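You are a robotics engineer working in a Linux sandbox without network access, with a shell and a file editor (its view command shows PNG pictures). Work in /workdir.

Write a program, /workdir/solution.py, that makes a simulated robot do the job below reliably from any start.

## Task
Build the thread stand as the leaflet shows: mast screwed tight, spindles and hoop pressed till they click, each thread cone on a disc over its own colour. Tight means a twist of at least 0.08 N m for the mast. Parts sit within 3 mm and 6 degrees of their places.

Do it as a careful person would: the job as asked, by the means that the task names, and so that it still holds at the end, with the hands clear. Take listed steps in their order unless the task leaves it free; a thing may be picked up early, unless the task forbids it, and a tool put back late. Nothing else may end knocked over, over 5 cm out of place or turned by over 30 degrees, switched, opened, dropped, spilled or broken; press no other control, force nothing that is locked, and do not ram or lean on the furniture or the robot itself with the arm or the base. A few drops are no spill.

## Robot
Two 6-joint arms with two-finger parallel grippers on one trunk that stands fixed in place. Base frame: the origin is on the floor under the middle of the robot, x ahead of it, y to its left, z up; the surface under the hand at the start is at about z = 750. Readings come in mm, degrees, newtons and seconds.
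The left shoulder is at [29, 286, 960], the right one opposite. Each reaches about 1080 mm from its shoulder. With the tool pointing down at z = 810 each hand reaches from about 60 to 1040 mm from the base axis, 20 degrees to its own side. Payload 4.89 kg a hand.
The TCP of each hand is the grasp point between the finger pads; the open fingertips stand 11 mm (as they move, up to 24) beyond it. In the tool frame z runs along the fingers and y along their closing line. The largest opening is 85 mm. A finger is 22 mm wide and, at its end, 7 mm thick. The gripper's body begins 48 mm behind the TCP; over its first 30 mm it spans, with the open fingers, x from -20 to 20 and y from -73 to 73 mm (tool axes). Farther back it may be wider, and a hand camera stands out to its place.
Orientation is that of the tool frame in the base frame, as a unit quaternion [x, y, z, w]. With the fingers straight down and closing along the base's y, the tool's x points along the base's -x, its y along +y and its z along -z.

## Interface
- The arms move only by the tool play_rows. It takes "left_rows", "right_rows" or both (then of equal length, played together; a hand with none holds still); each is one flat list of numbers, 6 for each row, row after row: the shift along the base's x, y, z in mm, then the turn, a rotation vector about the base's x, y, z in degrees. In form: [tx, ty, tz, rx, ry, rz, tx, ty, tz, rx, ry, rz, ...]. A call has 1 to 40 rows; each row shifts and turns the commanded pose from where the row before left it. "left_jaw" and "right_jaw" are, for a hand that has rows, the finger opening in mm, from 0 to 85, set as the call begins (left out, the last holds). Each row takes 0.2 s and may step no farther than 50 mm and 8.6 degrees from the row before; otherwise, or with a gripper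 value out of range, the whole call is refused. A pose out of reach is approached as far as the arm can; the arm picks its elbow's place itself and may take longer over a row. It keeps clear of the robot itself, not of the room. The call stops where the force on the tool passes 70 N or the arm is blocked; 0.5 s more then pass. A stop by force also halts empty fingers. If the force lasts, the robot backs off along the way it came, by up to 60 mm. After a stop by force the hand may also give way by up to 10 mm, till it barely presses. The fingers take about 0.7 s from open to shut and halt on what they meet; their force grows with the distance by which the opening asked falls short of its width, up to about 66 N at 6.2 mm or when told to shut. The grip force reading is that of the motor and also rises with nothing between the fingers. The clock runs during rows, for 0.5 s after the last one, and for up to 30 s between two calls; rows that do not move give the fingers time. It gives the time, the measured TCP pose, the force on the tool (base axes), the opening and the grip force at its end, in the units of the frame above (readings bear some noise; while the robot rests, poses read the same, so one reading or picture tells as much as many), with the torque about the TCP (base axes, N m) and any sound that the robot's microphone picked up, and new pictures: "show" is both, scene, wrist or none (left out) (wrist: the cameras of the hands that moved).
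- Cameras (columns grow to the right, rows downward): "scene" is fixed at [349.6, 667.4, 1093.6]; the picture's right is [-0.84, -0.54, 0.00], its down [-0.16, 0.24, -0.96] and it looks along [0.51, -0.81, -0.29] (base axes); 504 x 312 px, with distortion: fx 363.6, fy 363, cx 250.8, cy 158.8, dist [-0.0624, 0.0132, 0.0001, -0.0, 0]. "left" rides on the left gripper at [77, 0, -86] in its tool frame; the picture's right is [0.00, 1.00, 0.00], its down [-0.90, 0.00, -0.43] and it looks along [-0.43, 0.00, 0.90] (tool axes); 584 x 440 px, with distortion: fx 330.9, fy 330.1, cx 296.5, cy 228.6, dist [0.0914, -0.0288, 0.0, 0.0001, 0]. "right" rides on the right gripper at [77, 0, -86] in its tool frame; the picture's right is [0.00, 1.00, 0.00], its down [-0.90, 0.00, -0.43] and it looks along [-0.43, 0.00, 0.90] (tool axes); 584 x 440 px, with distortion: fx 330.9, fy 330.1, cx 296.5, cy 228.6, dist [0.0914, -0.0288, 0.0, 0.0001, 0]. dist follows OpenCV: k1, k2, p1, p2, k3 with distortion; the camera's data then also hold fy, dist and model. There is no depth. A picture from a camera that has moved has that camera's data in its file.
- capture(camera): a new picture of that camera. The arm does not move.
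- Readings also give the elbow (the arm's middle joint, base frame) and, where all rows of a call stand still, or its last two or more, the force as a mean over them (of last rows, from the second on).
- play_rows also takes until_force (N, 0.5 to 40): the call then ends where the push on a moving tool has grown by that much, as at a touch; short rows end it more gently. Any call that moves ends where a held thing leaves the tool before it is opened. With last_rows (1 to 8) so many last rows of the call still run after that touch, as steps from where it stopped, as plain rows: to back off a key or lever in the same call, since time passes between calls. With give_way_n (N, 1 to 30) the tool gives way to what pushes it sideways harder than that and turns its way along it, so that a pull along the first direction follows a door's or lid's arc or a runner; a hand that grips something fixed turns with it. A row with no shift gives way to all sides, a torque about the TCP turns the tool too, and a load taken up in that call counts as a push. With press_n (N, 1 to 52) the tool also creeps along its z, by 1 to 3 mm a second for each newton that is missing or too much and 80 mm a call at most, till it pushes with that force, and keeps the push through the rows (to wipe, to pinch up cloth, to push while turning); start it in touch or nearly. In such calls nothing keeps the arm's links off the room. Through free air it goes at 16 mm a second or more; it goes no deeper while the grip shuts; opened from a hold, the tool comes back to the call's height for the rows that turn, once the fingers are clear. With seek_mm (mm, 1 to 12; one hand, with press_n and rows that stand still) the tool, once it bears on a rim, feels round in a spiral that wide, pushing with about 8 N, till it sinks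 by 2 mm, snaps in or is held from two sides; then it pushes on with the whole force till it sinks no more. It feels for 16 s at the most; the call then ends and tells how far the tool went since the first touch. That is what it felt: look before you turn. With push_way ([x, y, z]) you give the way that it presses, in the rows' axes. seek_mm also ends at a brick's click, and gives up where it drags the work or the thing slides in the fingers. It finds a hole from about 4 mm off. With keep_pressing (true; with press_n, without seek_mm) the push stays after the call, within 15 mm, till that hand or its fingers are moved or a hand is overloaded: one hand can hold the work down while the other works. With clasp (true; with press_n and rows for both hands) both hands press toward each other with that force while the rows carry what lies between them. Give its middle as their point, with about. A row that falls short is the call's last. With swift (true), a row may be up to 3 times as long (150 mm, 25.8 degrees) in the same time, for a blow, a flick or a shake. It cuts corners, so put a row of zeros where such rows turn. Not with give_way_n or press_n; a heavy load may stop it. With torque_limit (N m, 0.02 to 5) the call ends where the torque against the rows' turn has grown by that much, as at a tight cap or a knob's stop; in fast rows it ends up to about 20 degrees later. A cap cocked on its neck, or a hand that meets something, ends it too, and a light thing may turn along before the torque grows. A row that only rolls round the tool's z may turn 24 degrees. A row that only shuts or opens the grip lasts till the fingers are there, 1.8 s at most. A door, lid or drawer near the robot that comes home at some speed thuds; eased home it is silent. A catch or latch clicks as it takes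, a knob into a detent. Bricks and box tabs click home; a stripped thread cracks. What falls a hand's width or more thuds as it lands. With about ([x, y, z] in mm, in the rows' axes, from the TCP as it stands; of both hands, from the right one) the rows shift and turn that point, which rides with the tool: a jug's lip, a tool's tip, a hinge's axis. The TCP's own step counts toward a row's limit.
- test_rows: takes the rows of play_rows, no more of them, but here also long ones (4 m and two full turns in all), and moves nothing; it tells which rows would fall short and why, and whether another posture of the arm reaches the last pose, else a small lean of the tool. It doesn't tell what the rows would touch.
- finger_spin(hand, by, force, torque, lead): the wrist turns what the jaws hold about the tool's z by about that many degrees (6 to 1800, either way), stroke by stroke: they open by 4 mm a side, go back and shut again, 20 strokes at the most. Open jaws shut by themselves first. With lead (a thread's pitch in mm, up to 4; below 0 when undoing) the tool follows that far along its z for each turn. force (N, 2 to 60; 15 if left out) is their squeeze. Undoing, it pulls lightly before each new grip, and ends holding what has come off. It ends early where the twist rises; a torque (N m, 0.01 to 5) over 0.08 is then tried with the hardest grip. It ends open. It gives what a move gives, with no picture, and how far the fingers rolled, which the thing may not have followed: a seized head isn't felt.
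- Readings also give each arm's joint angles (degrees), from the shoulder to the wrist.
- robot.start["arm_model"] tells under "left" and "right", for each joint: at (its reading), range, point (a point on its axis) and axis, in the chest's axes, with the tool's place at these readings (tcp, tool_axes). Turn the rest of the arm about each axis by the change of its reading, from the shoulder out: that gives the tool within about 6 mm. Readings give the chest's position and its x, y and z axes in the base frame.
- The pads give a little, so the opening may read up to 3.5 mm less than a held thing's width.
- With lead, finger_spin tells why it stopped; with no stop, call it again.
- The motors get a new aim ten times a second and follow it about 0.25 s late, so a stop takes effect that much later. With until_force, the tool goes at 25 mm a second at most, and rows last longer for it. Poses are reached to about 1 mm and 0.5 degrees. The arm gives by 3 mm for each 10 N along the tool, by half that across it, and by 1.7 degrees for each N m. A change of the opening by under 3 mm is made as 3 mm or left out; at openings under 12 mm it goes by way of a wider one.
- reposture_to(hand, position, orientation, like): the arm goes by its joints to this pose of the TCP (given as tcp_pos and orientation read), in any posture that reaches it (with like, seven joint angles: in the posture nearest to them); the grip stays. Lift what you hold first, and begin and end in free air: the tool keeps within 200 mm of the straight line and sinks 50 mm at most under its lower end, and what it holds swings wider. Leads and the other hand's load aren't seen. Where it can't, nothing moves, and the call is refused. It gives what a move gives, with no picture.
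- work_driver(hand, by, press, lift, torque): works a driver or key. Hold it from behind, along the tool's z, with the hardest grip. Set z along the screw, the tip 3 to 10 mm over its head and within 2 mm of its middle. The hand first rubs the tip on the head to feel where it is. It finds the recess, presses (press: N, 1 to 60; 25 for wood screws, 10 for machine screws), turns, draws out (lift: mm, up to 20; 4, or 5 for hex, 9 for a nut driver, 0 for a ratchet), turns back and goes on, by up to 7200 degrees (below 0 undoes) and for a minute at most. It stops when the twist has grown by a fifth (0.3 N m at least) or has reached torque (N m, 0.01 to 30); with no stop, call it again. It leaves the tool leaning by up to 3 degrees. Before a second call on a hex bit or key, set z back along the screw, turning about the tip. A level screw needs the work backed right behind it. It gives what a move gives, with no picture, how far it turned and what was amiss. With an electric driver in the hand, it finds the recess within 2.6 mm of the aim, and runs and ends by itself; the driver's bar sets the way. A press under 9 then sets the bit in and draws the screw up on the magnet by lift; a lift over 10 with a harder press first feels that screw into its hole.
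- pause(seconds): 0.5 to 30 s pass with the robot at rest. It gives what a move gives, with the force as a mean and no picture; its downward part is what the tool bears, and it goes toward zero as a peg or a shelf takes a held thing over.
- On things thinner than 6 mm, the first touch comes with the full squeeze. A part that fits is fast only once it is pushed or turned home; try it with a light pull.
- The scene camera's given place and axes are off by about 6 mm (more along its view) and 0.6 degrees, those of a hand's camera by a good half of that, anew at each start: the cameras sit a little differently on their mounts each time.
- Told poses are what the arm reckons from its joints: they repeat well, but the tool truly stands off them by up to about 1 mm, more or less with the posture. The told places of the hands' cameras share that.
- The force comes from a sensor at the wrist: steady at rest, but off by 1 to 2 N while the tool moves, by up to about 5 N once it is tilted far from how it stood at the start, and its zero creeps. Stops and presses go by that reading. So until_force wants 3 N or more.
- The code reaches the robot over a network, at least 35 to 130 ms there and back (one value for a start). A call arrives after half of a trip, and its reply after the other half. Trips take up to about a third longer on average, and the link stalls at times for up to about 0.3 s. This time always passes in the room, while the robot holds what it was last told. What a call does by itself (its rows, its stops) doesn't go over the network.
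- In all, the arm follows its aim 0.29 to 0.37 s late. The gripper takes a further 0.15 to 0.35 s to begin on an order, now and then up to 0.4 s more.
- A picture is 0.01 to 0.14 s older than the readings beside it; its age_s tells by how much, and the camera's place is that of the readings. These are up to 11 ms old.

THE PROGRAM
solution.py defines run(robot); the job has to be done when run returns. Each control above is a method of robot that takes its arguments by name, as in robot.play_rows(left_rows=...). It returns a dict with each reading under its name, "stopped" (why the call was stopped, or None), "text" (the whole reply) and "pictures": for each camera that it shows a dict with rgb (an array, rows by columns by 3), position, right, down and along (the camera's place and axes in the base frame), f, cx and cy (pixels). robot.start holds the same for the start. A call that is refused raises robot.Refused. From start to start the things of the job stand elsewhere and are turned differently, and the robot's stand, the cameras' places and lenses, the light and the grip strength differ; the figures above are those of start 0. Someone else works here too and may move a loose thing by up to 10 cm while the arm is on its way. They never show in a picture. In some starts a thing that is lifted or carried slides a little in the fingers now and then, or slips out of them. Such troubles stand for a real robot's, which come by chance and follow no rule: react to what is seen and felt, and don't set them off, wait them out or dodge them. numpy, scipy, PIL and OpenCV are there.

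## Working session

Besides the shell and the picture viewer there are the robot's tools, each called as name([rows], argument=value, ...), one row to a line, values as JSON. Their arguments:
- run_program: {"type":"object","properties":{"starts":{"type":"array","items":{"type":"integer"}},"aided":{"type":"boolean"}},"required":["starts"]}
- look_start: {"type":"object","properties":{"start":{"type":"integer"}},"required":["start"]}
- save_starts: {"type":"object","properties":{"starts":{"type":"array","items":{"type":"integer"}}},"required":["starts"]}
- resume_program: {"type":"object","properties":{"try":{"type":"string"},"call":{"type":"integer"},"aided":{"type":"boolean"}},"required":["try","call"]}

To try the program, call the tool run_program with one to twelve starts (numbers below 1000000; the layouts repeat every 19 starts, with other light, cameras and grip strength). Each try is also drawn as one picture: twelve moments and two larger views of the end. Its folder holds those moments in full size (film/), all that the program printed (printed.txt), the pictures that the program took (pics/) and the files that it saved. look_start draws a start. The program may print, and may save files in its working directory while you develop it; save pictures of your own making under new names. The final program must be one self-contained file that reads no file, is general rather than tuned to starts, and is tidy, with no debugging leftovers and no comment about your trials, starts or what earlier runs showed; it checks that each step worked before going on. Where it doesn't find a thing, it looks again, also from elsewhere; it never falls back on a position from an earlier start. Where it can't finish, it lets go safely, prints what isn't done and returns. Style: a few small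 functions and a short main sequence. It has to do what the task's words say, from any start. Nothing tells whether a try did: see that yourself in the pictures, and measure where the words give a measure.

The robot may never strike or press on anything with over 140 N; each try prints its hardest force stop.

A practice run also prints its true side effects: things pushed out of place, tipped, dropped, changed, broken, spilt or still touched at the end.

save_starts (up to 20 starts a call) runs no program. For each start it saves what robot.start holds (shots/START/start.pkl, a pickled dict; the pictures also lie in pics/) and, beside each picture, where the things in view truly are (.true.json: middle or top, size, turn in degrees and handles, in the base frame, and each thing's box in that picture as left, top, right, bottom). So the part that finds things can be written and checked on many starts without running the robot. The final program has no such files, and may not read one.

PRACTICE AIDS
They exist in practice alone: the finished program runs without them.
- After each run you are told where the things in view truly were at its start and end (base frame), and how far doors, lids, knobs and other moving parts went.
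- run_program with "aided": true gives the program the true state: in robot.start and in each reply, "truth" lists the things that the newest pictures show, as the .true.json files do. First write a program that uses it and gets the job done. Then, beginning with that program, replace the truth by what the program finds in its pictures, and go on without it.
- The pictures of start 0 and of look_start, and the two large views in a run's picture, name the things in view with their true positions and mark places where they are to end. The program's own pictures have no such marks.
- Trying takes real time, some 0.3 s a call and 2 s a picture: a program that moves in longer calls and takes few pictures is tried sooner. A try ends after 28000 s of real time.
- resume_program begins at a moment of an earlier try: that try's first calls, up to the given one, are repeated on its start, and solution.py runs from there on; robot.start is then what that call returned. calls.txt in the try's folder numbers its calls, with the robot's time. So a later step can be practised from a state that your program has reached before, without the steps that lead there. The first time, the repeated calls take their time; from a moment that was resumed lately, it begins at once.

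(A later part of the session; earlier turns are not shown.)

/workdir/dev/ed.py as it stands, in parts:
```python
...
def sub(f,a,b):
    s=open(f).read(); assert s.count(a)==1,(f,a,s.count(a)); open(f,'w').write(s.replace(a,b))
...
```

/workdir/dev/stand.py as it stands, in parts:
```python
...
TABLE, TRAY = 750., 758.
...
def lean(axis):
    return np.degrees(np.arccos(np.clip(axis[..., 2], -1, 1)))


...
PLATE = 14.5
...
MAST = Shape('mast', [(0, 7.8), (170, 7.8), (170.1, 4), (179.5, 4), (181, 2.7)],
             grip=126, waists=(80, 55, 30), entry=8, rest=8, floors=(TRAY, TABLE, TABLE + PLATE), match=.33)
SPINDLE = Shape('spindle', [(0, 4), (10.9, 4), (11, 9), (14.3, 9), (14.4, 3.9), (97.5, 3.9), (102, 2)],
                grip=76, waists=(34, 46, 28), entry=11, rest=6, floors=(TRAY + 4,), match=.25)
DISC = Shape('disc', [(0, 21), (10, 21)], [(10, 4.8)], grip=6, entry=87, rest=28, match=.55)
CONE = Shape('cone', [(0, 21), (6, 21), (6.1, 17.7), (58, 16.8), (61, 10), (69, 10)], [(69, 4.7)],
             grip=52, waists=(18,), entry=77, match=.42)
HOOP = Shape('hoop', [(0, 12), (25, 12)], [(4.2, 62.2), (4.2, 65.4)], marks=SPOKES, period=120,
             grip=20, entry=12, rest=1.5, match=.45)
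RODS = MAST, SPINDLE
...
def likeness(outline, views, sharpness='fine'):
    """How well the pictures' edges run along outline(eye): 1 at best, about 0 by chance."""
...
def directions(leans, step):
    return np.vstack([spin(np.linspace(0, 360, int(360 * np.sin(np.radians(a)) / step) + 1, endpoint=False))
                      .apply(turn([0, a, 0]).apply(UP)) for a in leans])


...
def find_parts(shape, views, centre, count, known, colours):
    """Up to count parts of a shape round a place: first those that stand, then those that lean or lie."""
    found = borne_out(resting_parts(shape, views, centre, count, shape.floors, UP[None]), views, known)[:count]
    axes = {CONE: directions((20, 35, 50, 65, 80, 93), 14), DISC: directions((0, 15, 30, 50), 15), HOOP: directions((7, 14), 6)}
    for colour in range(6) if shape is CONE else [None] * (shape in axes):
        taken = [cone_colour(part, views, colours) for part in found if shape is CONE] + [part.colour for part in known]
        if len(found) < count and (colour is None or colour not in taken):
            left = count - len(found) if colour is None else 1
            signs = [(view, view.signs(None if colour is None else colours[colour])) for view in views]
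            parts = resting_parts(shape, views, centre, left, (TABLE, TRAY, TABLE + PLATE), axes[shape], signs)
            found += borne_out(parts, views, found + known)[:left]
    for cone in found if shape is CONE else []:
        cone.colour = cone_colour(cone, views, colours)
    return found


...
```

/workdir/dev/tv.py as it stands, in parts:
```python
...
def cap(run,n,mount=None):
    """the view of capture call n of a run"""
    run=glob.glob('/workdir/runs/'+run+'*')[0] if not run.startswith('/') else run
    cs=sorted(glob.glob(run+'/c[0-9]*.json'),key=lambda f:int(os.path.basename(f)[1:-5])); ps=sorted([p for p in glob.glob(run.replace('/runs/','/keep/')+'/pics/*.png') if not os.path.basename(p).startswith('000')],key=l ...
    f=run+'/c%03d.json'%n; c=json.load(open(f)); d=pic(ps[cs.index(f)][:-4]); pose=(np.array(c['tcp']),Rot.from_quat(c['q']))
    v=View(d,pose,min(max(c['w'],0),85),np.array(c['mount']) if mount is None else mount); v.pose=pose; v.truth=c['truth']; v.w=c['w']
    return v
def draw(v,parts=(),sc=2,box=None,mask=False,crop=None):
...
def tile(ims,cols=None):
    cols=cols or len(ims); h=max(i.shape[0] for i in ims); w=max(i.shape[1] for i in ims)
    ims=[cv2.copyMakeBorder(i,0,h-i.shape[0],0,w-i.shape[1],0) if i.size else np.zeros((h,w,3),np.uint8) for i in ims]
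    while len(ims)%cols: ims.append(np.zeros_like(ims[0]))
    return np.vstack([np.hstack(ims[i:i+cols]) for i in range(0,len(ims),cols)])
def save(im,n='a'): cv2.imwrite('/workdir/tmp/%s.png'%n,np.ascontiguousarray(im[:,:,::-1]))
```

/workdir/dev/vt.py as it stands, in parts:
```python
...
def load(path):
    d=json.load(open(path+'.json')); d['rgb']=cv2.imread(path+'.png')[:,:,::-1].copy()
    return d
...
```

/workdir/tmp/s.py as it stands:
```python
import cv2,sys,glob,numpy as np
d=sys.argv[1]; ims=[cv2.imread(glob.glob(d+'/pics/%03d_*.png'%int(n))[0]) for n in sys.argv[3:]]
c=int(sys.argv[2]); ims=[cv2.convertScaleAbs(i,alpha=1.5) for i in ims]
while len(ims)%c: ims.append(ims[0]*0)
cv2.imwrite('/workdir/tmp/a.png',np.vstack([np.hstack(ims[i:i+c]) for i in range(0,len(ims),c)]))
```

```bash
cd /workdir; cat dev/harness.py; cat dev/v; cat dev/build.sh; cat dev/keep; cat dev/ed.py; ls runs/026_start140 runs/026_start140/pics | head -30
```

```text
"""dev only: runs stand.py with a log of calls and of what the functions found"""
import sys, time, traceback, pickle, json, numpy as np
import stand as S
np.set_printoptions(precision=1,suppress=True,linewidth=200,floatmode='fixed')
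LOG=open('log.txt','w'); STATE={'truth':[],'n':0,'t':0}
def say(*a): print(*a,file=LOG,flush=True)
def P(p):
    if p is None: return 'None'
    e=''
    T=[t for t in STATE['truth'] if p.shape.name in t['name'].split()[-1]]
    if T:
        c=p.middle if p.shape is not S.BASE else p.foot+[0,0,18]
        d=min((c-t['centre'] for t in T),key=np.linalg.norm); e=' err%s'%d
    return '%s%s%s l%.0f h%.0f%s'%(p.shape.name,'' if p.colour is None else p.colour,p.foot,S.lean(p.axis),S.heading_of(p.rotation*S.pointing(0)),e)
def sections(p,vs): return [round(float(S.scores(p.shape,p.foot[None],p.axis[None],vs,k,'fine')[0]),2) for k in p.shape.ends]+([round(float(S.ridge_scores(p.shape,[p.middle],[p.axis],.7*p.shape.height,vs)[0]),2)] if p.shape in S.RODS else [])
CONF=json.load(open('/workdir/dev/conf.json'))
class Bot:
    def play_rows(s,**kw):
        """dev only: lets the load fall on purpose in the middle of a carry"""
        h='left' if 'left_rows' in kw else 'right'; arm=[a for a in STATE['work'].arms if a.side==h][0]; rows=kw[h+'_rows']; play=s.__getattr__('play_rows')
        if arm.load and sys._getframe(5).f_code.co_name=='travel' and sys._getframe(7).f_code.co_name=='hover' and len(rows)>36:
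            name=arm.load.shape.name; s.count[name]=s.count.get(name,0)+1
            if s.count[name] in s.drops.get(name,()):
                k=int(s.rng.integers(1,len(rows)//6-1)); say('INJECT',name,k,len(rows)//6)
                play(**{h+'_rows':rows[:6*k]}); play(**{h+'_rows':rows[6*k:6*k+6]+[0.]*12,h+'_jaw':arm.load.shape.width+10})
                r=play(**{h+'_rows':[0.]*30,h+'_jaw':max(arm.load.shape.width-10,0)}); return {**r,'stopped':'the held thing left the tool'}
        return play(**kw)
    def __init__(s,r):
        s.rng=np.random.default_rng(int(sum(r.start['right_tcp_pos'])*10+sum(r.start['chest position'])*100)+CONF.get('seed',0)); s.count={}
        s.drops={k:[int(x) for x in s.rng.choice(np.arange(1,v[1]+1),v[0],replace=False)] for k,v in CONF.get('drop',{}).items()}; s.r=r; s.start=r.start; s.Refused=r.Refused; STATE['truth']=r.start.get('truth',[]); STATE['last']=r.start
    def __getattr__(s,name):
        def call(**kw):
            r=out=getattr(s.r,name)(**kw); STATE['n']+=1
            if name=='capture': r={**STATE['last'],**r,'text':''}
            STATE['t']=r['clock']; STATE['last']=r
            if r['clock']>CONF.get('limit',3000): raise RuntimeError('cut off')
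            if r.get('truth'): STATE['truth']=r['truth']
            h=kw.get('hand') or kw.get('camera') or ('left' if 'left_rows' in kw else 'right')
            if h=='scene': return r
            opts={k.split('_',1)[1] if k.startswith(h) else k:(len(v)//6 if k.endswith('rows') else round(v,1) if isinstance(v,float) else v) for k,v in kw.items() if k not in('hand','camera','about','push_way')}
            lines=[l[:260] for l in r['text'].split('\n') if l and not l.startswith(('left_','right_','chest','clock','truth','pictures','left joints','right joints')) and 'joints allow' not in l and 'stops so far' not in l]
            R=S.Rot.from_quat(r[h+'_orientation'])
            if name!='capture': say('  #%d t%.0f %s %s'%(STATE['n'],r['clock'],h[0],name[:4]),' '.join('%s=%s'%x for x in opts.items()),np.array(r[h+'_tcp_pos']),'h%.0f l%.0f'%(S.heading_of(R),S.lean(-R.apply(S.UP))),'F',np.array(r[h+'_ft_force']),'Mz',r[h+'_moment'][2],'w',r[h+'_grip_width'],r[h+'_finger_force'],lines or '')
            if name=='capture':
                say('  #%d picture'%STATE['n']); json.dump({'tcp':r[h+'_tcp_pos'],'q':r[h+'_orientation'],'w':r[h+'_grip_width'],'truth':r.get('truth',[]),'mount':[a.mount.tolist() for a in STATE['work'].arms if a.side==h][0]},open('c%03d.json'%STATE['n'],'w'))
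            return out
        return call
def spy(name,show):
    f=getattr(S,name,None)
    if f is None: return
    def g(*a,**k):
        t=time.process_time(); out=f(*a,**k); t=time.process_time()-t
        try: say(name,show(out,*a),'(%.1fs)'%t if t>.5 else '')
        except Exception as e: say(name,'?',repr(e))
        return out
    setattr(S,name,g)
def run(robot,main=None):
    W=S.Work.__init__
    def init(s,r): W(s,r); STATE['work']=s
    S.Work.__init__=init
    L=lambda p,vs:' m%.2f'%S.likeness(p.outline,vs)
    spy('calibrate',lambda o,b,m,vs,d:P(o[0])+' '+str(np.round(o[1],2).tolist())+''.join(L(o[0],[v]) for v in vs))
    spy('find_parts',lambda o,sh,vs,c,n,*a:'%s %d/%d\n     '%(sh.name,len(o),n)+'\n     '.join(P(p)+L(p,vs)+(str(sections(p,vs)) if sh.height>100 else '') for p in o))
    spy('lying_rods',lambda o,sh,vs,c:' | '.join(P(p) for p in o))
    spy('settle_rod',lambda o,r,vs:P(o)+L(o,vs)+str(sections(o,vs))+' axis%s'%np.round(o.axis,2).tolist())
    spy('plan',lambda o,w,p,g:P(p)+' -> '+('None' if o is None else o[0].side+' held '+str(o[1].foot)+' t%.0f'%(180-S.lean(o[1].axis))+' side'*o[2]))
    spy('recheck',lambda o,p,v,r:P(o)+' d%s'%(o.foot-p.foot)[:2]+L(o,[v]))
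    spy('fit_load',lambda o,l,vs:'n%d gain %.2f d%s sw%.1f '%(len(vs),o[1],o[0].foot-l.foot,(o[0].rotation*l.rotation.inv()).as_rotvec(degrees=True)[1])+str(sections(o[0],vs))+' '+P(o[0].carried(vs[-1].pose)))
    spy('check_base',lambda o,w,a,v,b:str(o)+' '+P(w.base)+L(w.base,[v]))
    spy('hover',lambda o,*a:'rest %s'%o[0])
    spy('is_real',lambda o,p,vs:'%s'%o if 0 else 1/0) if 0 else None
    spy('drag_out',lambda o,*a:'none')
    spy('thread_bites',lambda o,*a:o)
    spy('is_caught',lambda o,*a:o)
    seats=S.seats; S.seats=lambda w:[x for x in seats(w) if x.shape.name in CONF.get('shapes',[x.shape.name])]
    spy('lower',lambda o,*a:o)
    spy('is_on',lambda o,*a:o)
    seen=S.is_seen
    def is_seen(p,vs,*a):
        o=seen(p,vs,*a); who=sys._getframe(1).f_code.co_name; up=sys._getframe(2).f_code.co_name
        if who=='shows' or (not o and who in('recheck','check_base','<genexpr>') and up!='detect'): say('is_seen',o,P(p),L(p,vs),sections(p,vs))
        if who=='shows' and p.shape in(S.DISC,S.CONE):
            w=STATE['work']; E=[x.carried(w.base.pose) for x in seats(w) if x.shape is p.shape and not any(np.linalg.norm(x.foot-m.foot)<1 for m in w.mounted)]
            say('EMPTY',p.shape.name,len(vs),'true %.2f'%S.likeness(p.outline,vs),' '.join('%.2f'%S.likeness(S.refine(x,vs,S.freedom(1,1,1,1,1,0)).outline,vs) for x in E))
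        return o
    S.is_seen=is_seen
    put=S.put_on; puts={}
    def put_on(w,arm,seat):
        n=seat.shape.name; puts[n]=puts.get(n,0)+1; rng=arm.robot.rng
        if n not in STATE.setdefault('ring',{}): c=CONF.get('ring',{}).get(n,[0,1]); STATE['ring'][n]=rng.choice(np.arange(1,c[1]+1),c[0],replace=False)
        if puts[n] in STATE['ring'][n]:
            say('INJECT ring',n); goal=S.resting(w,seat); side=rng.choice([-1,1]); d=S.spin(side*rng.uniform(15,30)).apply(goal.foot-w.base.foot)*[1,1,0]
            goal=S.Part(seat.shape,w.base.foot+d*.62+(32 if n=='spindle' else 125)*S.UP)
            c,pose=S.best_placing(w,arm,arm.load,goal,w.cloud())
            if c<np.inf:
                w.go(arm,S.raised(pose,40)); arm.feel(pose); wd=arm.load.shape.width; arm.load=None
                if n=='spindle': arm.play([np.r_[0,0,0,S.unit(d)*4*side]]*2+[np.zeros(6)]*2)
                arm.jaw(wd+22); raise S.Trouble('injected')
        return put(w,arm,seat)
    S.put_on=put_on
    ison=S.is_on
    def is_on(w,arm,seat):
        o=ison(w,arm,seat)
        if CONF.get('wide') and o and arm.robot.rng.uniform()<CONF['wide']:
            vs=w.views(arm,w.base.foot+40*S.UP,S.WIDE); f=lambda x:'%.2f'%S.likeness(S.refine(x.carried(w.base.pose),vs,S.freedom(1,1,1,1,1,0)).outline,vs)
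            say('EMPTY',seat.shape.name,3,'true',f(seat),*[f(x) for x in seats(w) if x.shape is seat.shape and not any(np.linalg.norm(x.foot-m.foot)<1 for m in w.mounted)])
        return o
    S.is_on=is_on
    def loud(*a):
        say('PRINT',*a); print('t%.0f'%STATE['t'],*a)
    S.print=loud
    t=time.time()
    try: (main or globals().get(CONF.get('main','')) or S.run)(Bot(robot))
    except Exception: say(traceback.format_exc()); print(traceback.format_exc()[-300:])
    say('END real %.0f cpu %.0f sim %.0f'%(time.time()-t,time.process_time(),STATE['t']))

def dataset(robot):
    """drops rods on purpose round the base and takes pictures of them"""
    work=S.Work(robot); rng=robot.rng; S.prepare(work); seats=S.seats(work); notes=[]
    def drop(seat):
        arm=S.fetch(work,seat); pose=S.best_placing(work,arm,arm.load,S.resting(work,seat),work.cloud())[1]
        t=rng.uniform(.25,.95); a=arm.pose; b=S.raised(pose,seat.shape.entry-seat.shape.rest+20); p=a[0]*(1-t)+b[0]*t; p[2]=max(a[0][2],b[0][2])+rng.uniform(0,25)
        if np.hypot(*(p-work.base.foot)[:2])<60 and work.mounted: p[2]+=100
        work.go(arm,(p,a[1])); w=arm.load.shape.width; arm.load=None
        arm.play([[*(S.unit(b[0]-a[0])*[15,15,0]),0,0,0]]*3,w+14); arm.move(S.raised(arm.pose,90)); return p
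    def record(kind,centre):
        arm=work.nearest_arm(centre); n=STATE['n']; work.views(arm,centre); notes.append({'kind':kind,'centre':list(map(float,centre)),'from':n,'to':STATE['n'],'base':[*map(float,work.base.foot),float(S.heading_of(work.base.rotation*S.pointing(0)))]})
    def close(kind,m):
        arm=work.nearest_arm(m); n=STATE['n']
        for h,p in ((-70,30),(0,45),(0,8),(70,30)): work.view(arm,m,h,p,270)
        notes.append({'kind':kind,'centre':list(map(float,m)),'from':n,'to':STATE['n']})
    with_mast=rng.uniform()<.6
    if with_mast: S.insist(work,S.mount,seats[0])
    else:
        p=drop(seats[0]); record('mast',p*[1,1,0]+[0,0,750])
        for r in S.lying_rods(S.MAST,work.views(work.busy,p*[1,1,0]+[0,0,750]),p*[1,1,0]+[0,0,750])[:1]: close('mastclose',r.middle)
    for k in rng.choice(6,3,replace=False):
        try: p=drop(seats[1+k]); record('far',p*[1,1,0]+[0,0,750])
        except S.Trouble as e: say('PRINT',e); S.free_hands(work)
    record('far',work.base.foot+[-60,-110,0]); record('far',work.base.foot+[-100,0,0])
    for t in [t for t in STATE['truth'] if t['name']=='spindle' and t['tilt']>20]: close('close',np.array(t['centre'])+rng.normal(0,5,3))
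    json.dump(notes,open('notes.json','w'))
#!/usr/bin/env python3
# v RUN|path pattern [nth] [before] [after] [width]: log context
import sys,re,glob,os
f=sys.argv[1]; f=f if os.path.exists(f) else sorted(glob.glob('/workdir/runs/'+f+'/log.txt'))[-1]
L=open(f).read().split('\n'); a=[int(x) for x in sys.argv[3:]]+[0,7,0,170][len(sys.argv)-3:]
k=[i for i,l in enumerate(L) if re.search(sys.argv[2],l)][a[0]]
for l in L[max(k-a[1],0):k+1+a[2]]:
    l=re.sub(r' +',' ',l).replace(' play ',' ').replace('the force on the tool changed by as much as was asked','touch').replace('until_force','uf').replace(' (left hand)','').replace(' (right hand)','')
    l=re.sub(r'; the commanded pose is now the measured one','',l); l=re.sub(r' Mz \S+','',l).replace('[ ','[').replace('stopped in row','row')
    if l.endswith('picture'): print(l.split()[0],end=' '); continue
    print(l[:a[3]])
cd /workdir/src && cat $(ls [a-z]_*.py) > /workdir/dev/stand.py
#!/bin/sh
# keep RUNPREFIX: copies the pictures of these runs to /workdir/keep
for d in /workdir/runs/$1*; do n=$(basename $d); mkdir -p /workdir/keep/$n; cp -r $d/pics /workdir/keep/$n/; done; du -sh /workdir/keep
A,B,C,D,E,F=('/workdir/src/%s.py'%n for n in ('a_head','b_parts','c_see','d_find','e_arm','f_job'))
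def sub(f,a,b):
    s=open(f).read(); assert s.count(a)==1,(f,a,s.count(a)); open(f,'w').write(s.replace(a,b))
def put(f,start,end,text):
    s=open(f).read(); a=s.index(start); b=s.index(end,a+1); open(f,'w').write(s[:a]+text+s[b:])
runs/026_start140:
c003.json
c005.json
c007.json
c009.json
c011.json
c014.json
c016.json
c018.json
c020.json
c022.json
c024.json
c026.json
c028.json
c031.json
c033.json
c035.json
c038.json
c045.json
c047.json
c049.json
c051.json
c053.json
c055.json
c057.json
c059.json
c062.json
c064.json
c066.json
c068.json
```

```bash
cd /workdir; grep -n "" runs/026_start140/printed.txt | cut -c1-190 | sed -n 1,10p; wc runs/026_start140/printed.txt; dev/v 026_start140 "left the tool" 1 22 6 210
```

```text
1:t215 Trouble: the mast slipped out of the fingers.
2:t238 Trouble: the mast is not on its seat.
3:t466 Trouble: the spindle is not where it was.
4:^^^^
5:  File "/workdir/dev/harness.py", line 27, in play_rows
6:    return play(**kw)
7:  File "/workdir/dev/harness.py", line 36, in call
8:    if r['clock']>CONF.get('limit',3000): raise RuntimeError('cut off')
9:                                          ^^^^^^^^^^^^^^^^^^^^^^^^^^^^^
10:RuntimeError: cut off
 11  51 442 runs/026_start140/printed.txtTraceback (most recent call last):
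  File "/workdir/dev/v", line 6, in <module>
    k=[i for i,l in enumerate(L) if re.search(sys.argv[2],l)][a[0]]
      ~~~~~~~~~~~~~~~~~~~~~~~~~~~~~~~~~~~~~~~~~~~~~~~~~~~~~~~^^^^^^
IndexError: list index out of range
```

```bash
cd /workdir; dev/v 026_start140 "left the tool" 0 22 45 230
```

```text
#66  #67 t183 r rows=21 jaw=85.0 [727.5 28.1 1010.0] h120 l0 F [-0.2 -0.4 -0.2] w 85.1 0.1 
#68  #69 t185 r rows=9 jaw=85.0 [727.9 28.3 899.5] h120 l0 F [-0.1 -0.3 0.1] w 85.1 0.1 
#70  #71 t190 r rows=18 jaw=85.0 [727.6 28.2 899.4] h-0 l0 F [0.0 -0.2 -0.1] w 85.1 0.0 
#72  #73 t194 r rows=18 jaw=85.0 [727.5 28.3 899.4] h-120 l0 F [0.1 0.0 0.2] w 85.1 0.1 
#74 calibrate base[727.1 28.5 750.0] l0 h33 err[-0.9 -0.5 0.0] [2.36, -1.22, 7.15, -0.28, -0.03, 0.49] m0.87 m0.86 m0.84 m0.83 m0.85 m0.88 
plan mast[835.3 -200.7 758.0] l0 h0 -> right held [0.0 0.0 138.4] t0 
 #75 t200 r rows=22 jaw=31.6 [834.8 -200.0 966.6] h2 l0 F [0.0 0.1 -0.1] w 31.9 0.0 
#76 recheck mast[834.7 -200.7 758.0] l0 h0 d[-0.6 0.0] m0.56 
 #77 t205 r uf=5 rows=20 [835.2 -200.9 896.8] h2 l0 F [-0.1 0.0 0.3] w 31.9 0.0 
#78 recheck mast[834.4 -200.7 758.0] l0 h0 d[-0.3 -0.0] m0.63 
 #79 t208 r rows=6 jaw=0.0 [835.2 -200.9 896.9] h3 l0 F [-0.2 0.4 0.2] w 16.1 39.9 
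 #80 t210 r uf=12 rows=5 [834.7 -201.1 908.9] h3 l0 F [0.0 -0.3 -1.5] w 16.1 39.4 
 #81 t211 r rows=4 [835.0 -201.1 940.8] h3 l0 F [-0.3 -0.1 -1.5] w 15.6 39.7 
#82 fit_load n1 gain 0.02 d[2.7 -0.0 -3.5] sw1.3 [0.63, 0.0, 0.57] mast[831.5 -201.3 805.5] l1 h0 (0.7s)
 #83 t215 r rows=13 [727.6 29.5 945.6] h-5 l0 F [-0.3 0.9 2.7] w 0.0 31.2 ['row 13: the held thing left the tool']
PRINT Trouble: the mast slipped out of the fingers.
 #84 t217 r rows=6 jaw=16.0 [727.4 29.7 947.4] h-5 l0 F [-0.2 0.7 3.4] w 15.6 0.0 
 #85 t219 r rows=6 [727.3 29.5 1015.7] h-5 l0 F [-0.1 -0.1 -0.2] w 16.1 0.0 
 #86 t224 r rows=21 [498.8 -420.5 1080.0] h0 l0 F [0.1 0.0 -0.4] w 16.1 0.0 
 #87 t228 l rows=17 jaw=85.0 [600.8 27.4 1055.8] h-0 l2 F [0.5 0.1 0.0] w 84.7 0.0 
#88 check_base True base[728.6 29.0 750.0] l0 h33 err[1.6 -1.0 0.0] m0.83 
 #89 t232 l rows=10 jaw=31.6 [728.7 29.1 1016.0] h-0 l0 F [0.4 0.1 0.4] w 31.7 0.1 
 #90 t236 l uf=5 rows=18 [728.4 28.8 945.7] h-0 l0 F [-0.1 0.1 0.3] w 31.7 0.1 
 #91 t238 l rows=6 jaw=7.6 [728.4 28.8 945.8] h-0 l0 F [0.1 0.2 0.1] w 7.3 0.1 
PRINT Trouble: the mast is not on its seat.
 #92 t241 l rows=6 jaw=23.3 [728.4 28.8 945.8] h-0 l0 F [-0.1 -0.1 0.0] w 23.1 0.1 
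 #93 t243 l rows=6 [728.4 30.2 1015.3] h-0 l0 F [0.4 -0.1 -0.5] w 23.1 0.1 
 #94 t246 l rows=10 jaw=85.0 [602.6 28.9 1056.3] h0 l2 F [0.6 0.1 0.2] w 85.1 0.1 
#95 check_base True base[728.5 29.3 750.0] l0 h33 err[1.5 -0.7 0.0] m0.83 
 #96 t249 l rows=13 jaw=85.0 [671.5 115.9 1020.7] h-45 l9 F [0.4 0.1 0.4] w 85.1 0.0 
#97  #98 t253 l rows=14 jaw=85.0 [702.7 30.5 1065.4] h-0 l8 F [-0.3 0.2 0.0] w 85.1 0.0 
#99  #100 t257 l rows=14 jaw=85.0 [672.3 -56.2 1021.0] h45 l10 F [0.6 0.2 -0.1] w 85.1 0.0 
#101 find_parts mast 1/1
 mast[853.2 -131.9 758.0] l0 h0 m0.45[0.05, 0.3, 0.4] (2.1s)
plan mast[853.2 -131.9 758.0] l0 h0 -> right held [0.0 0.0 138.4] t0 
 #102 t264 l rows=21 [499.5 421.0 1080.1] h0 l0 F [0.5 0.1 -0.8] w 85.1 0.1 
 #103 t269 r rows=21 jaw=31.6 [853.3 -131.5 966.2] h6 l0 F [0.2 -0.2 -0.1] w 31.9 0.1 
#104 recheck mast[853.2 -131.6 758.0] l0 h0 d[-0.0 0.3] m0.55 
 #105 t274 r uf=5 rows=20 [853.6 -132.0 897.3] h6 l0 F [0.2 0.1 0.3] w 31.9 0.1 
#106 recheck mast[852.9 -131.6 758.0] l0 h0 d[-0.4 -0.0] m0.58 
 #107 t277 r rows=6 jaw=0.0 [853.6 -132.0 897.3] h6 l0 F [0.1 0.0 0.2] w 16.1 39.2 
 #108 t278 r uf=12 rows=5 [853.3 -132.1 908.6] h6 l0 F [0.0 0.0 -1.2] w 16.1 40.0 
 #109 t280 r rows=4 [853.2 -132.1 941.6] h6 l0 F [0.1 -0.1 -1.2] w 16.1 39.6 
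#110 fit_load n1 gain 0.00 d[2.3 -1.0 -0.0] sw1.0 [0.61, 0.46, 0.44] mast[850.1 -134.0 802.3] l1 h0 (0.7s)
 #111 t284 r rows=11 [729.7 29.7 945.0] h-1 l0 F [0.3 -0.5 -0.7] w 16.1 39.8 
#112 fit_load n1 gain 0.06 d[12.6 -1.0 1.8] sw5.5 [0.6, 0.3, 0.24] mast[716.0 29.3 803.9] l6 h-7 (0.7s)
check_base True base[726.8 29.0 750.0] l0 h33 err[-0.2 -1.0 0.0] m0.79 
hover rest [727.5 28.7 925.3] (0.8s)
 #113 t286 r rows=6 [727.5 28.4 931.5] h-1 l0 F [-0.1 -0.2 -0.8] w 16.1 39.8 
 #114 t288 r uf=5 rows=7 [727.2 29.4 925.0] h-1 l0 F [0.1 0.6 1.0] w 16.1 40.1 ["row 5: touch; the commanded pose now lies on the row's line, as far along as the tool got"]
 #115 t292 r rows=18 [727.2 29.6 924.6] h-120 l0 F [4.2 5.3 -1.1] w 16.1 39.4 
```

```bash
cd /workdir; cat tmp/s.py; ls keep/026_start140/pics | head -5;  ls runs/026_start140/film; sed -n '/^plan mast/,$p' runs/026_start140/log.txt | grep -v '^  #' | cut -c1-200 | sed -n 14,75p
```

```text
import cv2,sys,glob,numpy as np
d=sys.argv[1]; ims=[cv2.imread(glob.glob(d+'/pics/%03d_*.png'%int(n))[0]) for n in sys.argv[3:]]
c=int(sys.argv[2]); ims=[cv2.convertScaleAbs(i,alpha=1.5) for i in ims]
while len(ims)%c: ims.append(ims[0]*0)
cv2.imwrite('/workdir/tmp/a.png',np.vstack([np.hstack(ims[i:i+c]) for i in range(0,len(ims),c)]))
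000_left.json
000_left.png
000_right.json
000_right.png
000_scene.json
00_0s.png
01_46s.png
02_108s.png
03_167s.png
04_239s.png
05_435s.png
06_541s.png
07_751s.png
08_1048s.png
09_1299s.png
10_1526s.png
11_1706s.png
fit_load n1 gain 0.00 d[ 2.3 -1.0 -0.0] sw1.0 [0.61, 0.46, 0.44] mast[ 850.1 -134.0  802.3] l1 h0 (0.7s)
fit_load n1 gain 0.06 d[12.6 -1.0  1.8] sw5.5 [0.6, 0.3, 0.24] mast[716.0  29.3 803.9] l6 h-7 (0.7s)
check_base True base[726.8  29.0 750.0] l0 h33 err[-0.2 -1.0  0.0] m0.79 
hover rest [727.5  28.7 925.3] (0.8s)
thread_bites True 
lower True 
plan spindle[ 714.6 -151.0  762.0] l0 h-0 err[-22.4  27.0  -1.0] -> right held [-0.0 -0.0 88.5] t0 
is_seen False spindle[ 716.2 -156.5  762.0] l0 h-0 err[-20.8  21.5  -1.0]  m0.16 [0.18, 0.13, -0.23]
PRINT Trouble: the spindle is not where it was.
check_base True base[728.5  29.2 750.0] l0 h33 err[ 1.5 -0.8  0.0] m0.79 
find_parts spindle 0/6
      (2.1s)
lying_rods spindle[ 558.3 -200.0  753.9] l90 h0 err[-227.2   -6.3  -60.1] | spindle[ 853.1 -204.5  794.4] l115 h0 err[ 50.7  43.5 -41.2] (2.5s)
settle_rod spindle[ 597.8 -191.5  763.0] l95 h-0 err[-189.9  -10.7  -55.8] m0.22[0.04, 0.39, 0.18] axis[-0.99, 0.06, -0.09] (5.9s)
settle_rod spindle[ 800.6 -167.8  770.8] l46 h1 err[54.1 19.7 -7.5] m0.19[0.3, -0.24, 0.1] axis[0.42, -0.58, 0.7] (7.1s)
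find_parts spindle 0/6
      (2.1s)
lying_rods spindle[ 487.3 -200.6  776.0] l105 h0 err[-259.9   25.6  -51.2] | spindle[ 463.7 -141.4  753.9] l90 h0 err[-255.0   84.2  -60.1] | spindle[664.2 -53.8 751.1] l80 h0 err[-100.1  166.3  -54.1
settle_rod spindle[ 477.4 -180.5  765.5] l83 h0 err[-265.8   47.7  -42.3] m0.16[-0.03, 0.02, 0.17] axis[-0.12, 0.99, 0.12] (6.0s)
settle_rod spindle[ 460.5 -159.5  759.9] l93 h0 err[-261.5   67.2  -56.7] m0.14[-0.05, -0.09, 0.28] axis[0.29, 0.95, -0.05] (6.0s)
settle_rod spindle[607.2  43.2 759.9] l85 h0 err[-107.2  175.7  -50.0] m0.19[-0.1, -0.19, -0.21] axis[0.44, -0.89, 0.08] (6.0s)
settle_rod spindle[625.5 -53.6 770.9] l96 h0 err[-61.8 114.1 -48.2] m0.20[0.12, -0.2, -0.19] axis[0.97, -0.2, -0.1] (6.3s)
settle_rod spindle[ 513.5 -214.5  763.3] l96 h-0 err[-181.0   -8.7  -55.8] m0.16[0.05, 0.03, 0.15] axis[0.83, 0.54, -0.1] (5.8s)
find_parts spindle 0/6
      (2.0s)
lying_rods spindle[ 995.5 -217.1  753.9] l90 h0 err[177.9  90.8 -60.1] | spindle[ 985.8 -166.9  753.9] l90 h0 err[168.2 141.0 -60.1] | spindle[971.1 -93.3 753.9] l90 h0 err[192.5 173.6 -60.1] | spindl
settle_rod spindle[1001.3 -224.0  759.0] l91 h0 err[182.7  83.6 -55.8] m0.27[0.04, -0.51, -0.1] axis[-0.23, 0.97, -0.02] (6.0s)
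settle_rod spindle[ 977.0 -215.7  779.9] l102 h-0 err[170.5  92.2 -44.3] m0.24[-0.05, -0.33, 0.04] axis[0.01, 0.98, -0.2] (5.9s)
settle_rod spindle[ 979.0 -115.5  759.5] l90 h0 err[162.1 192.5 -54.4] m0.25[-0.26, -0.29, -0.28] axis[-0.19, 0.98, 0.0] (6.2s)
settle_rod spindle[915.8  95.5 795.0] l111 h1 err[198.3 229.9 -36.9] m0.21[-0.14, -0.18, -0.21] axis[0.38, -0.85, -0.35] (6.0s)
settle_rod spindle[627.3 -59.4 776.1] l100 h-0 err[-59.9 112.1 -46.9] m0.20[0.15, -0.17, -0.15] axis[0.98, -0.13, -0.18] (6.4s)
find_parts spindle 1/6
     spindle[ 733.3 -171.4  762.0] l0 h0 err[-3.7  6.6 -1.0] m0.29[0.35, 0.03, 0.1] (2.1s)
lying_rods spindle[ 476.5 -162.0  756.3] l65 h0 err[-260.5   62.2  -36.1] | spindle[609.5 148.2 753.9] l90 h0 err[-76.5 326.2 -60.1] (2.7s)
settle_rod spindle[476.5 -30.7 770.1] l90 h-1 err[-260.9   96.3  -43.9] m0.18[-0.03, -0.08, -0.07] axis[-0.01, -1.0, -0.0] (7.4s)
settle_rod spindle[553.8 147.9 759.3] l91 h0 err[-132.2  325.7  -55.7] m0.27[0.07, -0.41, 0.11] axis[1.0, -0.0, -0.02] (5.8s)
find_parts spindle 1/5
     spindle[ 774.2 -135.6  762.0] l0 h-0 err[37.2 42.4 -1.0] m0.25[0.4, 0.01, 0.08] (1.8s)
lying_rods spindle[939.9  85.3 753.9] l90 h0 err[192.3 313.2 -60.1] | spindle[949.6  32.2 753.9] l90 h0 err[202.0 260.0 -60.1] | spindle[969.0 -58.5 748.5] l70 h0 err[212.5 163.3 -48.1] | spindle[ 977
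settle_rod spindle[920.7 215.5 758.1] l89 h2 err[191.3 343.1 -55.0] m0.28[0.19, -0.26, -0.12] axis[0.15, -0.99, 0.02] (5.8s)
settle_rod spindle[916.8 215.0 757.9] l87 h-0 err[188.9 342.9 -53.4] m0.26[0.12, -0.32, -0.22] axis[0.18, -0.98, 0.05] (5.8s)
settle_rod spindle[ 987.1 -160.7  760.1] l92 h-2 err[171.8 147.6 -55.5] m0.25[-0.11, -0.26, -0.31] axis[-0.16, 0.99, -0.03] (6.1s)
settle_rod spindle[937.3   1.9 779.8] l95 h0 err[182.8 169.9 -38.9] m0.22[-0.25, -0.28, -0.04] axis[0.26, -0.96, -0.09] (6.4s)
settle_rod spindle[965.4 -85.1 767.3] l89 h1 err[218.4 142.9 -45.6] m0.23[-0.14, -0.32, 0.11] axis[-0.19, 0.98, 0.02] (6.8s)
find_parts spindle 0/4
      (1.8s)
lying_rods spindle[ 644.2 -330.1  753.9] l90 h0 err[-124.9 -112.5  -60.1] | spindle[ 679.3 -371.3  753.9] l90 h0 err[-120.8 -114.7  -60.1] | spindle[ 752.5 -618.9  805.4] l110 h0 err[ -30.5 -319.3  -2
settle_rod spindle[ 568.6 -240.9  759.1] l91 h-1 err[-135.3 -101.6  -55.9] m0.29[0.05, -0.44, 0.18] axis[0.65, -0.76, -0.02] (5.7s)
settle_rod spindle[ 568.1 -241.0  759.3] l92 h0 err[-135.4 -101.5  -56.4] m0.30[0.06, -0.48, 0.19] axis[0.66, -0.75, -0.03] (5.8s)
settle_rod spindle[ 761.1 -624.5  827.7] l126 h-0 err[ -24.0 -331.2  -15.9] m0.13[0.04, -0.06, -0.28] axis[0.43, 0.69, -0.58] (7.9s)
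settle_rod spindle[ 720.7 -421.8  758.9] l90 h0 err[-119.0 -124.7  -55.1] m0.28[0.09, -0.5, 0.11] axis[-0.64, 0.77, 0.0] (5.6s)
settle_rod spindle[ 831.6 -535.0  781.2] l104 h0 err[   8.6 -230.1  -44.9] m0.20[0.04, -0.07, -0.05] axis[-0.31, 0.92, -0.24] (7.0s)
find_parts spindle 0/4
      (1.7s)
lying_rods spindle[ 852.5 -663.7  766.5] l70 h0 err[  45.5 -357.8  -30.1] | spindle[ 873.9 -273.7  753.9] l90 h0 err[106.5  16.4 -60.1] | spindle[ 820.6 -317.7  759.9] l90 h0 err[ 53.2 -27.6 -54.1] | 
settle_rod spindle[ 862.4 -539.1  776.7] l89 h-1 err[  47.9 -331.6  -36.5] m0.22[-0.08, -0.23, 0.14] axis[-0.15, -0.99, 0.02] (7.7s)
settle_rod spindle[ 876.9 -274.5  763.1] l94 h0 err[108.2  16.9 -54.2] m0.18[-0.33, 0.03, 0.05] axis[0.75, 0.66, -0.06] (5.8s)
settle_rod spindle[ 770.8 -361.0  758.7] l90 h0 err[  3.0 -70.4 -55.6] m0.23[0.0, -0.41, 0.14] axis[0.77, 0.64, -0.01] (5.9s)
settle_rod spindle[ 802.3 -545.7  761.6] l90 h-0 err[ -11.7 -338.3  -52.1] m0.26[-0.19, -0.17, 0.23] axis[-0.14, -0.99, 0.01] (7.3s)
settle_rod spindle[ 571.6 -243.7  758.8] l89 h0 err[-132.7 -104.8  -54.8] m0.30[0.07, -0.49, 0.17] axis[0.64, -0.77, 0.01] (5.6s)
find_parts spindle 0/4
      (1.6s)
```

```bash
cd /workdir; ls keep/026_start140/pics | grep -E '^(0[89]|1[0-4])' | grep png | tr '\n' ' '; dev/py tmp/s.py keep/026_start140 3 78 82 104 110 112 99
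```

```text
080_right.png 082_right.png 085_right.png 087_right.png 089_right.png 092_right.png 094_right.png 097_right.png 099_right.png 104_right.png 111_left.png 119_left.png 121_left.png 124_left.png 126_left.png 130_right.png 132_right.png 136_right.png 139_right.png Traceback (most recent call last):
  File "/workdir/tmp/s.py", line 2, in <module>
    d=sys.argv[1]; ims=[cv2.imread(glob.glob(d+'/pics/%03d_*.png'%int(n))[0]) for n in sys.argv[3:]]
                                   ~~~~~~~~~~~~~~~~~~~~~~~~~~~~~~~~~~~~~~^^^
IndexError: list index out of range
```

View /workdir/tmp/a.png

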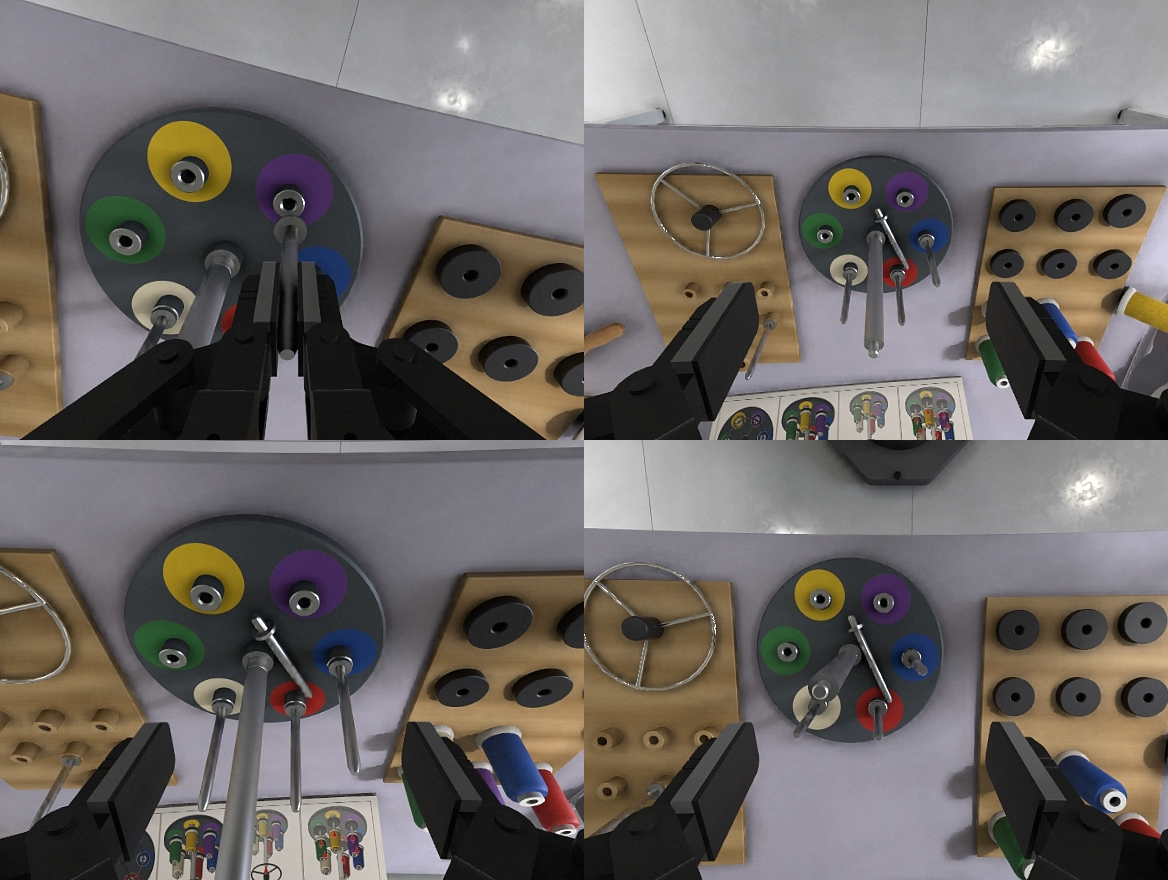

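```bash
cd /workdir; cat dev/tv.py; ls keep/026_start140/pics | grep png | sed -n 30,60p | tr '\n' ' '
```

```text
import sys; sys.path.insert(0,'/workdir/dev')
import json, glob, time, os, numpy as np, cv2
import stand as S
from stand import *
np.set_printoptions(precision=2,suppress=True,linewidth=170)
def pic(path):
    d=json.load(open(path+'.json')); d['rgb']=cv2.imread(path+'.png')[:,:,::-1].copy()
    for k in ('position','right','down','along'): d[k]=np.array(d[k])
    return d
def cap(run,n,mount=None):
    """the view of capture call n of a run"""
    run=glob.glob('/workdir/runs/'+run+'*')[0] if not run.startswith('/') else run
    cs=sorted(glob.glob(run+'/c[0-9]*.json'),key=lambda f:int(os.path.basename(f)[1:-5])); ps=sorted([p for p in glob.glob(run.replace('/runs/','/keep/')+'/pics/*.png') if not os.path.basename(p).startswith('000')],key=lambda f:int(os.path.basename(f).split('_')[0]))
    f=run+'/c%03d.json'%n; c=json.load(open(f)); d=pic(ps[cs.index(f)][:-4]); pose=(np.array(c['tcp']),Rot.from_quat(c['q']))
    v=View(d,pose,min(max(c['w'],0),85),np.array(c['mount']) if mount is None else mount); v.pose=pose; v.truth=c['truth']; v.w=c['w']
    return v
def draw(v,parts=(),sc=2,box=None,mask=False,crop=None):
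    im=np.clip(v.image*1.25,0,255)
    if mask: im[v.free<.5]=im[v.free<.5]*.7+[70,0,0]
    im=cv2.resize(im.astype(np.uint8),None,fx=sc,fy=sc,interpolation=cv2.INTER_CUBIC); U=[]
    for p in parts:
        P,T,s=p.outline(v.eye) if hasattr(p,'outline') else p
        uv=(v.project(P[s])+.5)*sc-.5; U.append(uv)
        for q in uv:
            if np.abs(q).max()<1e4: cv2.circle(im,(int(round(q[0]*8)),int(round(q[1]*8))),8,(0,255,255),-1,cv2.LINE_AA,3)
    if crop: x0,y0,x1,y1=[int(c*sc) for c in crop]; return im[y0:y1,x0:x1]
    if box and U:
        uv=np.vstack(U); lo=np.maximum(uv.min(0)-box,0).astype(int); hi=np.maximum(uv.max(0)+box,lo+2).astype(int); im=im[lo[1]:hi[1],lo[0]:hi[0]]
    return im
def tile(ims,cols=None):
    cols=cols or len(ims); h=max(i.shape[0] for i in ims); w=max(i.shape[1] for i in ims)
    ims=[cv2.copyMakeBorder(i,0,h-i.shape[0],0,w-i.shape[1],0) if i.size else np.zeros((h,w,3),np.uint8) for i in ims]
    while len(ims)%cols: ims.append(np.zeros_like(ims[0]))
    return np.vstack([np.hstack(ims[i:i+cols]) for i in range(0,len(ims),cols)])
def save(im,n='a'): cv2.imwrite('/workdir/tmp/%s.png'%n,np.ascontiguousarray(im[:,:,::-1]))
082_right.png 085_right.png 087_right.png 089_right.png 092_right.png 094_right.png 097_right.png 099_right.png 104_right.png 111_left.png 119_left.png 121_left.png 124_left.png 126_left.png 130_right.png 132_right.png 136_right.png 139_right.png 159_right.png 164_left.png 168_right.png 170_right.png 172_right.png 174_right.png 177_right.png 179_right.png 181_right.png 183_right.png 185_right.png 187_right.png 190_right.png 
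```

```bash
cd /workdir; cat > tmp/g.py <<'E'
import sys; sys.path.insert(0,'/workdir/dev')
from tv import *
run=sys.argv[1]; c=int(sys.argv[2]); save(tile([draw(cap(run,int(n)),sc=1) for n in sys.argv[3:]],c))
E
dev/py tmp/g.py 026_start140 3 78 82 88 104 110 112
```

```text
(no output)
```

View /workdir/tmp/a.png

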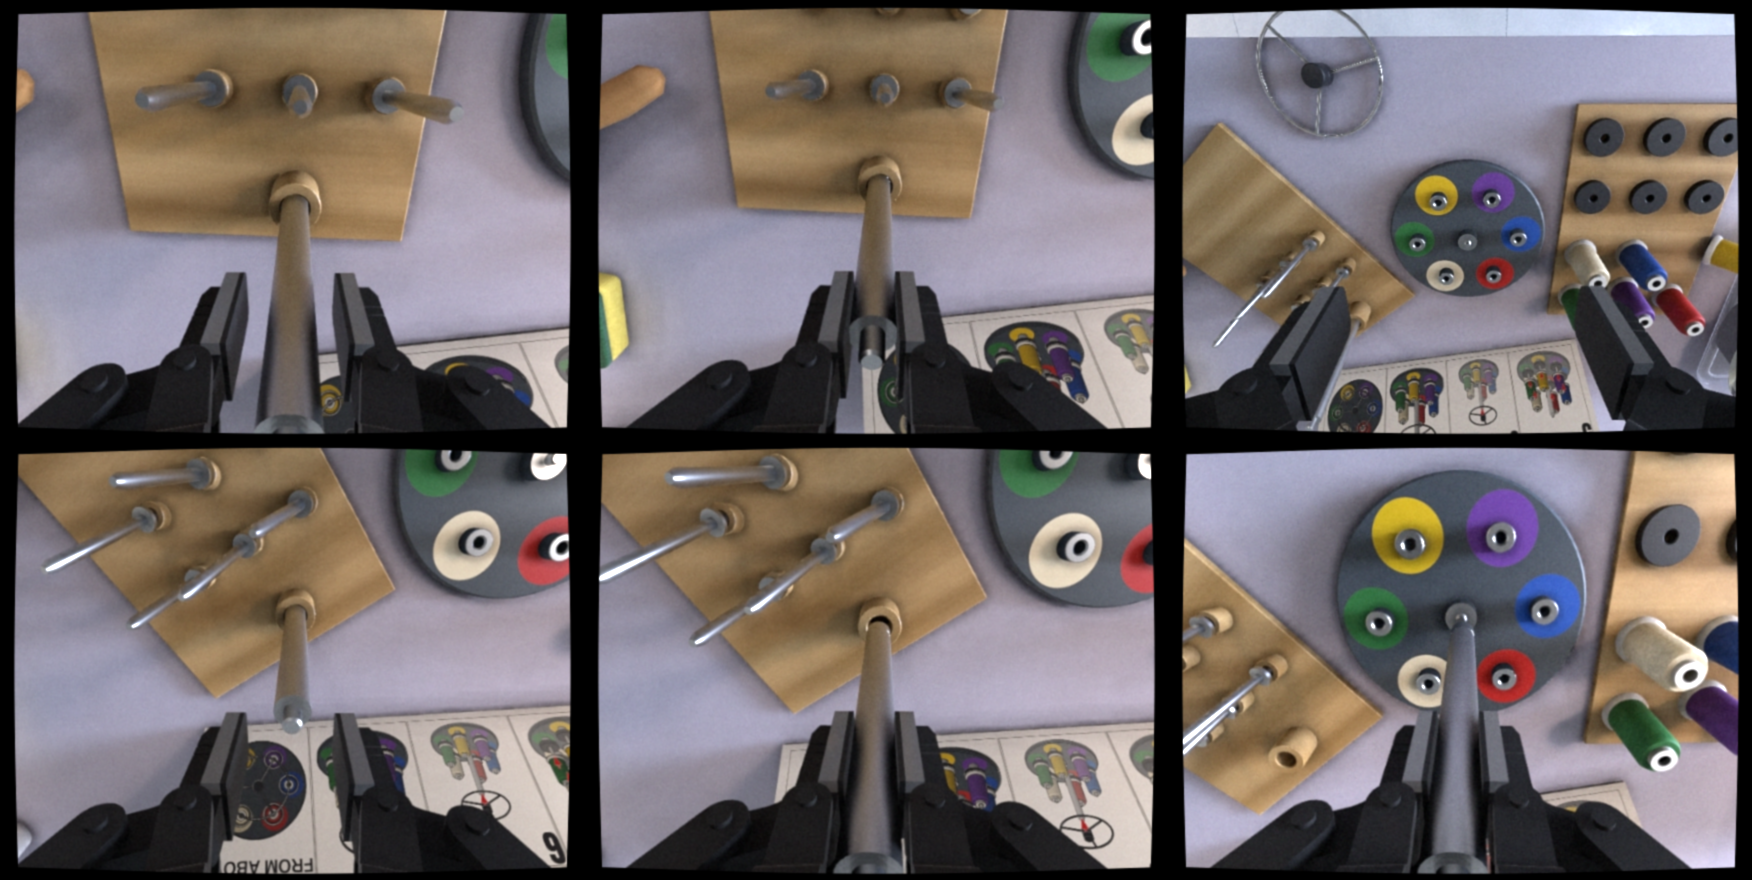

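```bash
cd /workdir; cat > tmp/x.py <<'E'
import sys; sys.path.insert(0,'/workdir/dev')
from tv import *
fs=sorted(glob.glob('runs/026_start140/c*.json'),key=lambda f:int(os.path.basename(f)[1:-5]))
print([int(os.path.basename(f)[1:-5]) for f in fs][35:70])
seen={}
for f in fs[38:70]:
    for t in json.load(open(f))['truth']:
        if t['name']=='spindle': seen[tuple(t['centre'])]=t
for t in seen.values(): print({k:v for k,v in t.items() if k not in('box','boxes')})
E
dev/py tmp/x.py; grep -h "PRINT" runs/02[1-6]*/log.txt | sort | uniq -c | sort -rn | head -30
```

```text
[88, 95, 97, 99, 101, 104, 106, 110, 112, 128, 133, 136, 138, 140, 142, 144, 146, 148, 150, 152, 154, 156, 158, 160, 162, 164, 166, 168, 170, 172, 174, 176, 178, 180, 182]
{'name': 'spindle', 'centre': [737.0, -178.0, 814.0], 'size': [18.0, 18.0, 102.0], 'yaw': -54.0, 'tilt': 14, 'foot_top_z': [762.0, 866.0]}
{'name': 'spindle', 'centre': [768.0, -217.0, 814.0], 'size': [18.0, 18.0, 102.0], 'yaw': -46.0, 'tilt': 14, 'foot_top_z': [762.0, 866.0]}
{'name': 'spindle', 'centre': [807.0, -258.0, 814.0], 'size': [18.0, 18.0, 102.0], 'yaw': -36.0, 'tilt': 23, 'foot_top_z': [764.0, 865.0]}
     19 PRINT The stand is built.
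     15 PRINT Trouble: there is no spindle to be had.
     15 PRINT Trouble: the spindle slipped out of the fingers.
      9 PRINT Trouble: the spindle is not where it was.
      7 PRINT Trouble: the right hand did not get to its place: the held thing left the tool.
      7 PRINT Trouble: the fingers did not get hold of the spindle.
      5 PRINT Trouble: there is no mast to be had.
      5 PRINT Trouble: the spindle is not on its seat.
      5 PRINT Trouble: the mast slipped out of the fingers.
      4 PRINT Trouble: the mast does not go on.
      3 PRINT Trouble: the mast is not on its seat.
      3 PRINT Not mounted: spindle.
      2 PRINT Trouble: the spindle has slid in the fingers.
      2 PRINT Trouble: the hand met something on its way to the mast.
      2 PRINT Trouble: the cone slipped out of the fingers.
      2 PRINT Trouble: the cone is not where it was.
      1 PRINT the right hand did not get to its place: None
      1 PRINT Trouble: the spindle does not go on.
      1 PRINT Trouble: the mast is not where it was.
      1 PRINT Trouble: the mast has slid in the fingers.
      1 PRINT Trouble: the mast had to be laid aside.
      1 PRINT Trouble: the mast cannot be handed over.
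      1 PRINT Trouble: the hand met something on its way to the spindle.
      1 PRINT Trouble: the hand met something on its way to the disc.
      1 PRINT Trouble: the disc has slid in the fingers.
      1 PRINT Trouble: the base has moved.
      1 PRINT Not mounted: mast, spindle, spindle, spindle, spindle, spindle, spindle.
```

```bash
cd /workdir; cat > tmp/e.py <<'E'
import sys; sys.path.insert(0,'/workdir/dev')
from ed import *
sub(D,"""    axes = {CONE: directions((20, 35, 50, 65, 80, 93), 14), DISC: directions((0, 15, 30, 50), 15), HOOP: directions((7, 14), 6)}
    for colour in range(6) if shape is CONE else [None] * (shape in axes):
""","""    leans, step = {CONE: ((20, 35, 50, 65, 80, 93), 14), DISC: ((0, 15, 30, 50), 15), HOOP: ((7, 14), 6),
                   SPINDLE: ((7, 14, 21), 6), MAST: ((3, 6), 3)}[shape]
    floors = shape.floors if shape in RODS else (TABLE, TRAY, TABLE + PLATE)
    for colour in range(6) if shape is CONE else [None]:
""")
sub(D,"(TABLE, TRAY, TABLE + PLATE), axes[shape], signs)","floors, directions(leans, step), signs)")
E
dev/py tmp/e.py; sh dev/build.sh; cat > tmp/x.py <<'E'
import sys; sys.path.insert(0,'/workdir/dev')
from tv import *
ims=[]
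for ns,c in (((138,140,142),(715,-151,750)),):
    vs=[cap('026_start140',n) for n in ns]; t=time.time()
    ps=find_parts(SPINDLE,vs,np.array(c,float),6,[],None); print(time.time()-t)
    for p in ps: print(p.middle,lean(p.axis),likeness(p.outline,vs))
    ims+=[draw(v,ps,sc=1) for v in vs]
save(tile(ims,3))
E
dev/py tmp/x.py
```

```text
8.30903434753418
[ 842.48 -218.71  814.34] 11.757433096972516 0.3578352516441874
[ 736.89 -177.35  812.69] 13.95650604676835 0.32063099600316586
[ 807.38 -257.81  812.38] 19.979329711044176 0.31861327602756745
[ 784.98 -144.49  812.22] 21.32845024740071 0.30634394220586125
[ 816.35 -184.1   812.66] 21.474235955212425 0.2869319819175597
[ 772.29 -372.23  810.91] 21.194413506026702 0.285386779174029
```

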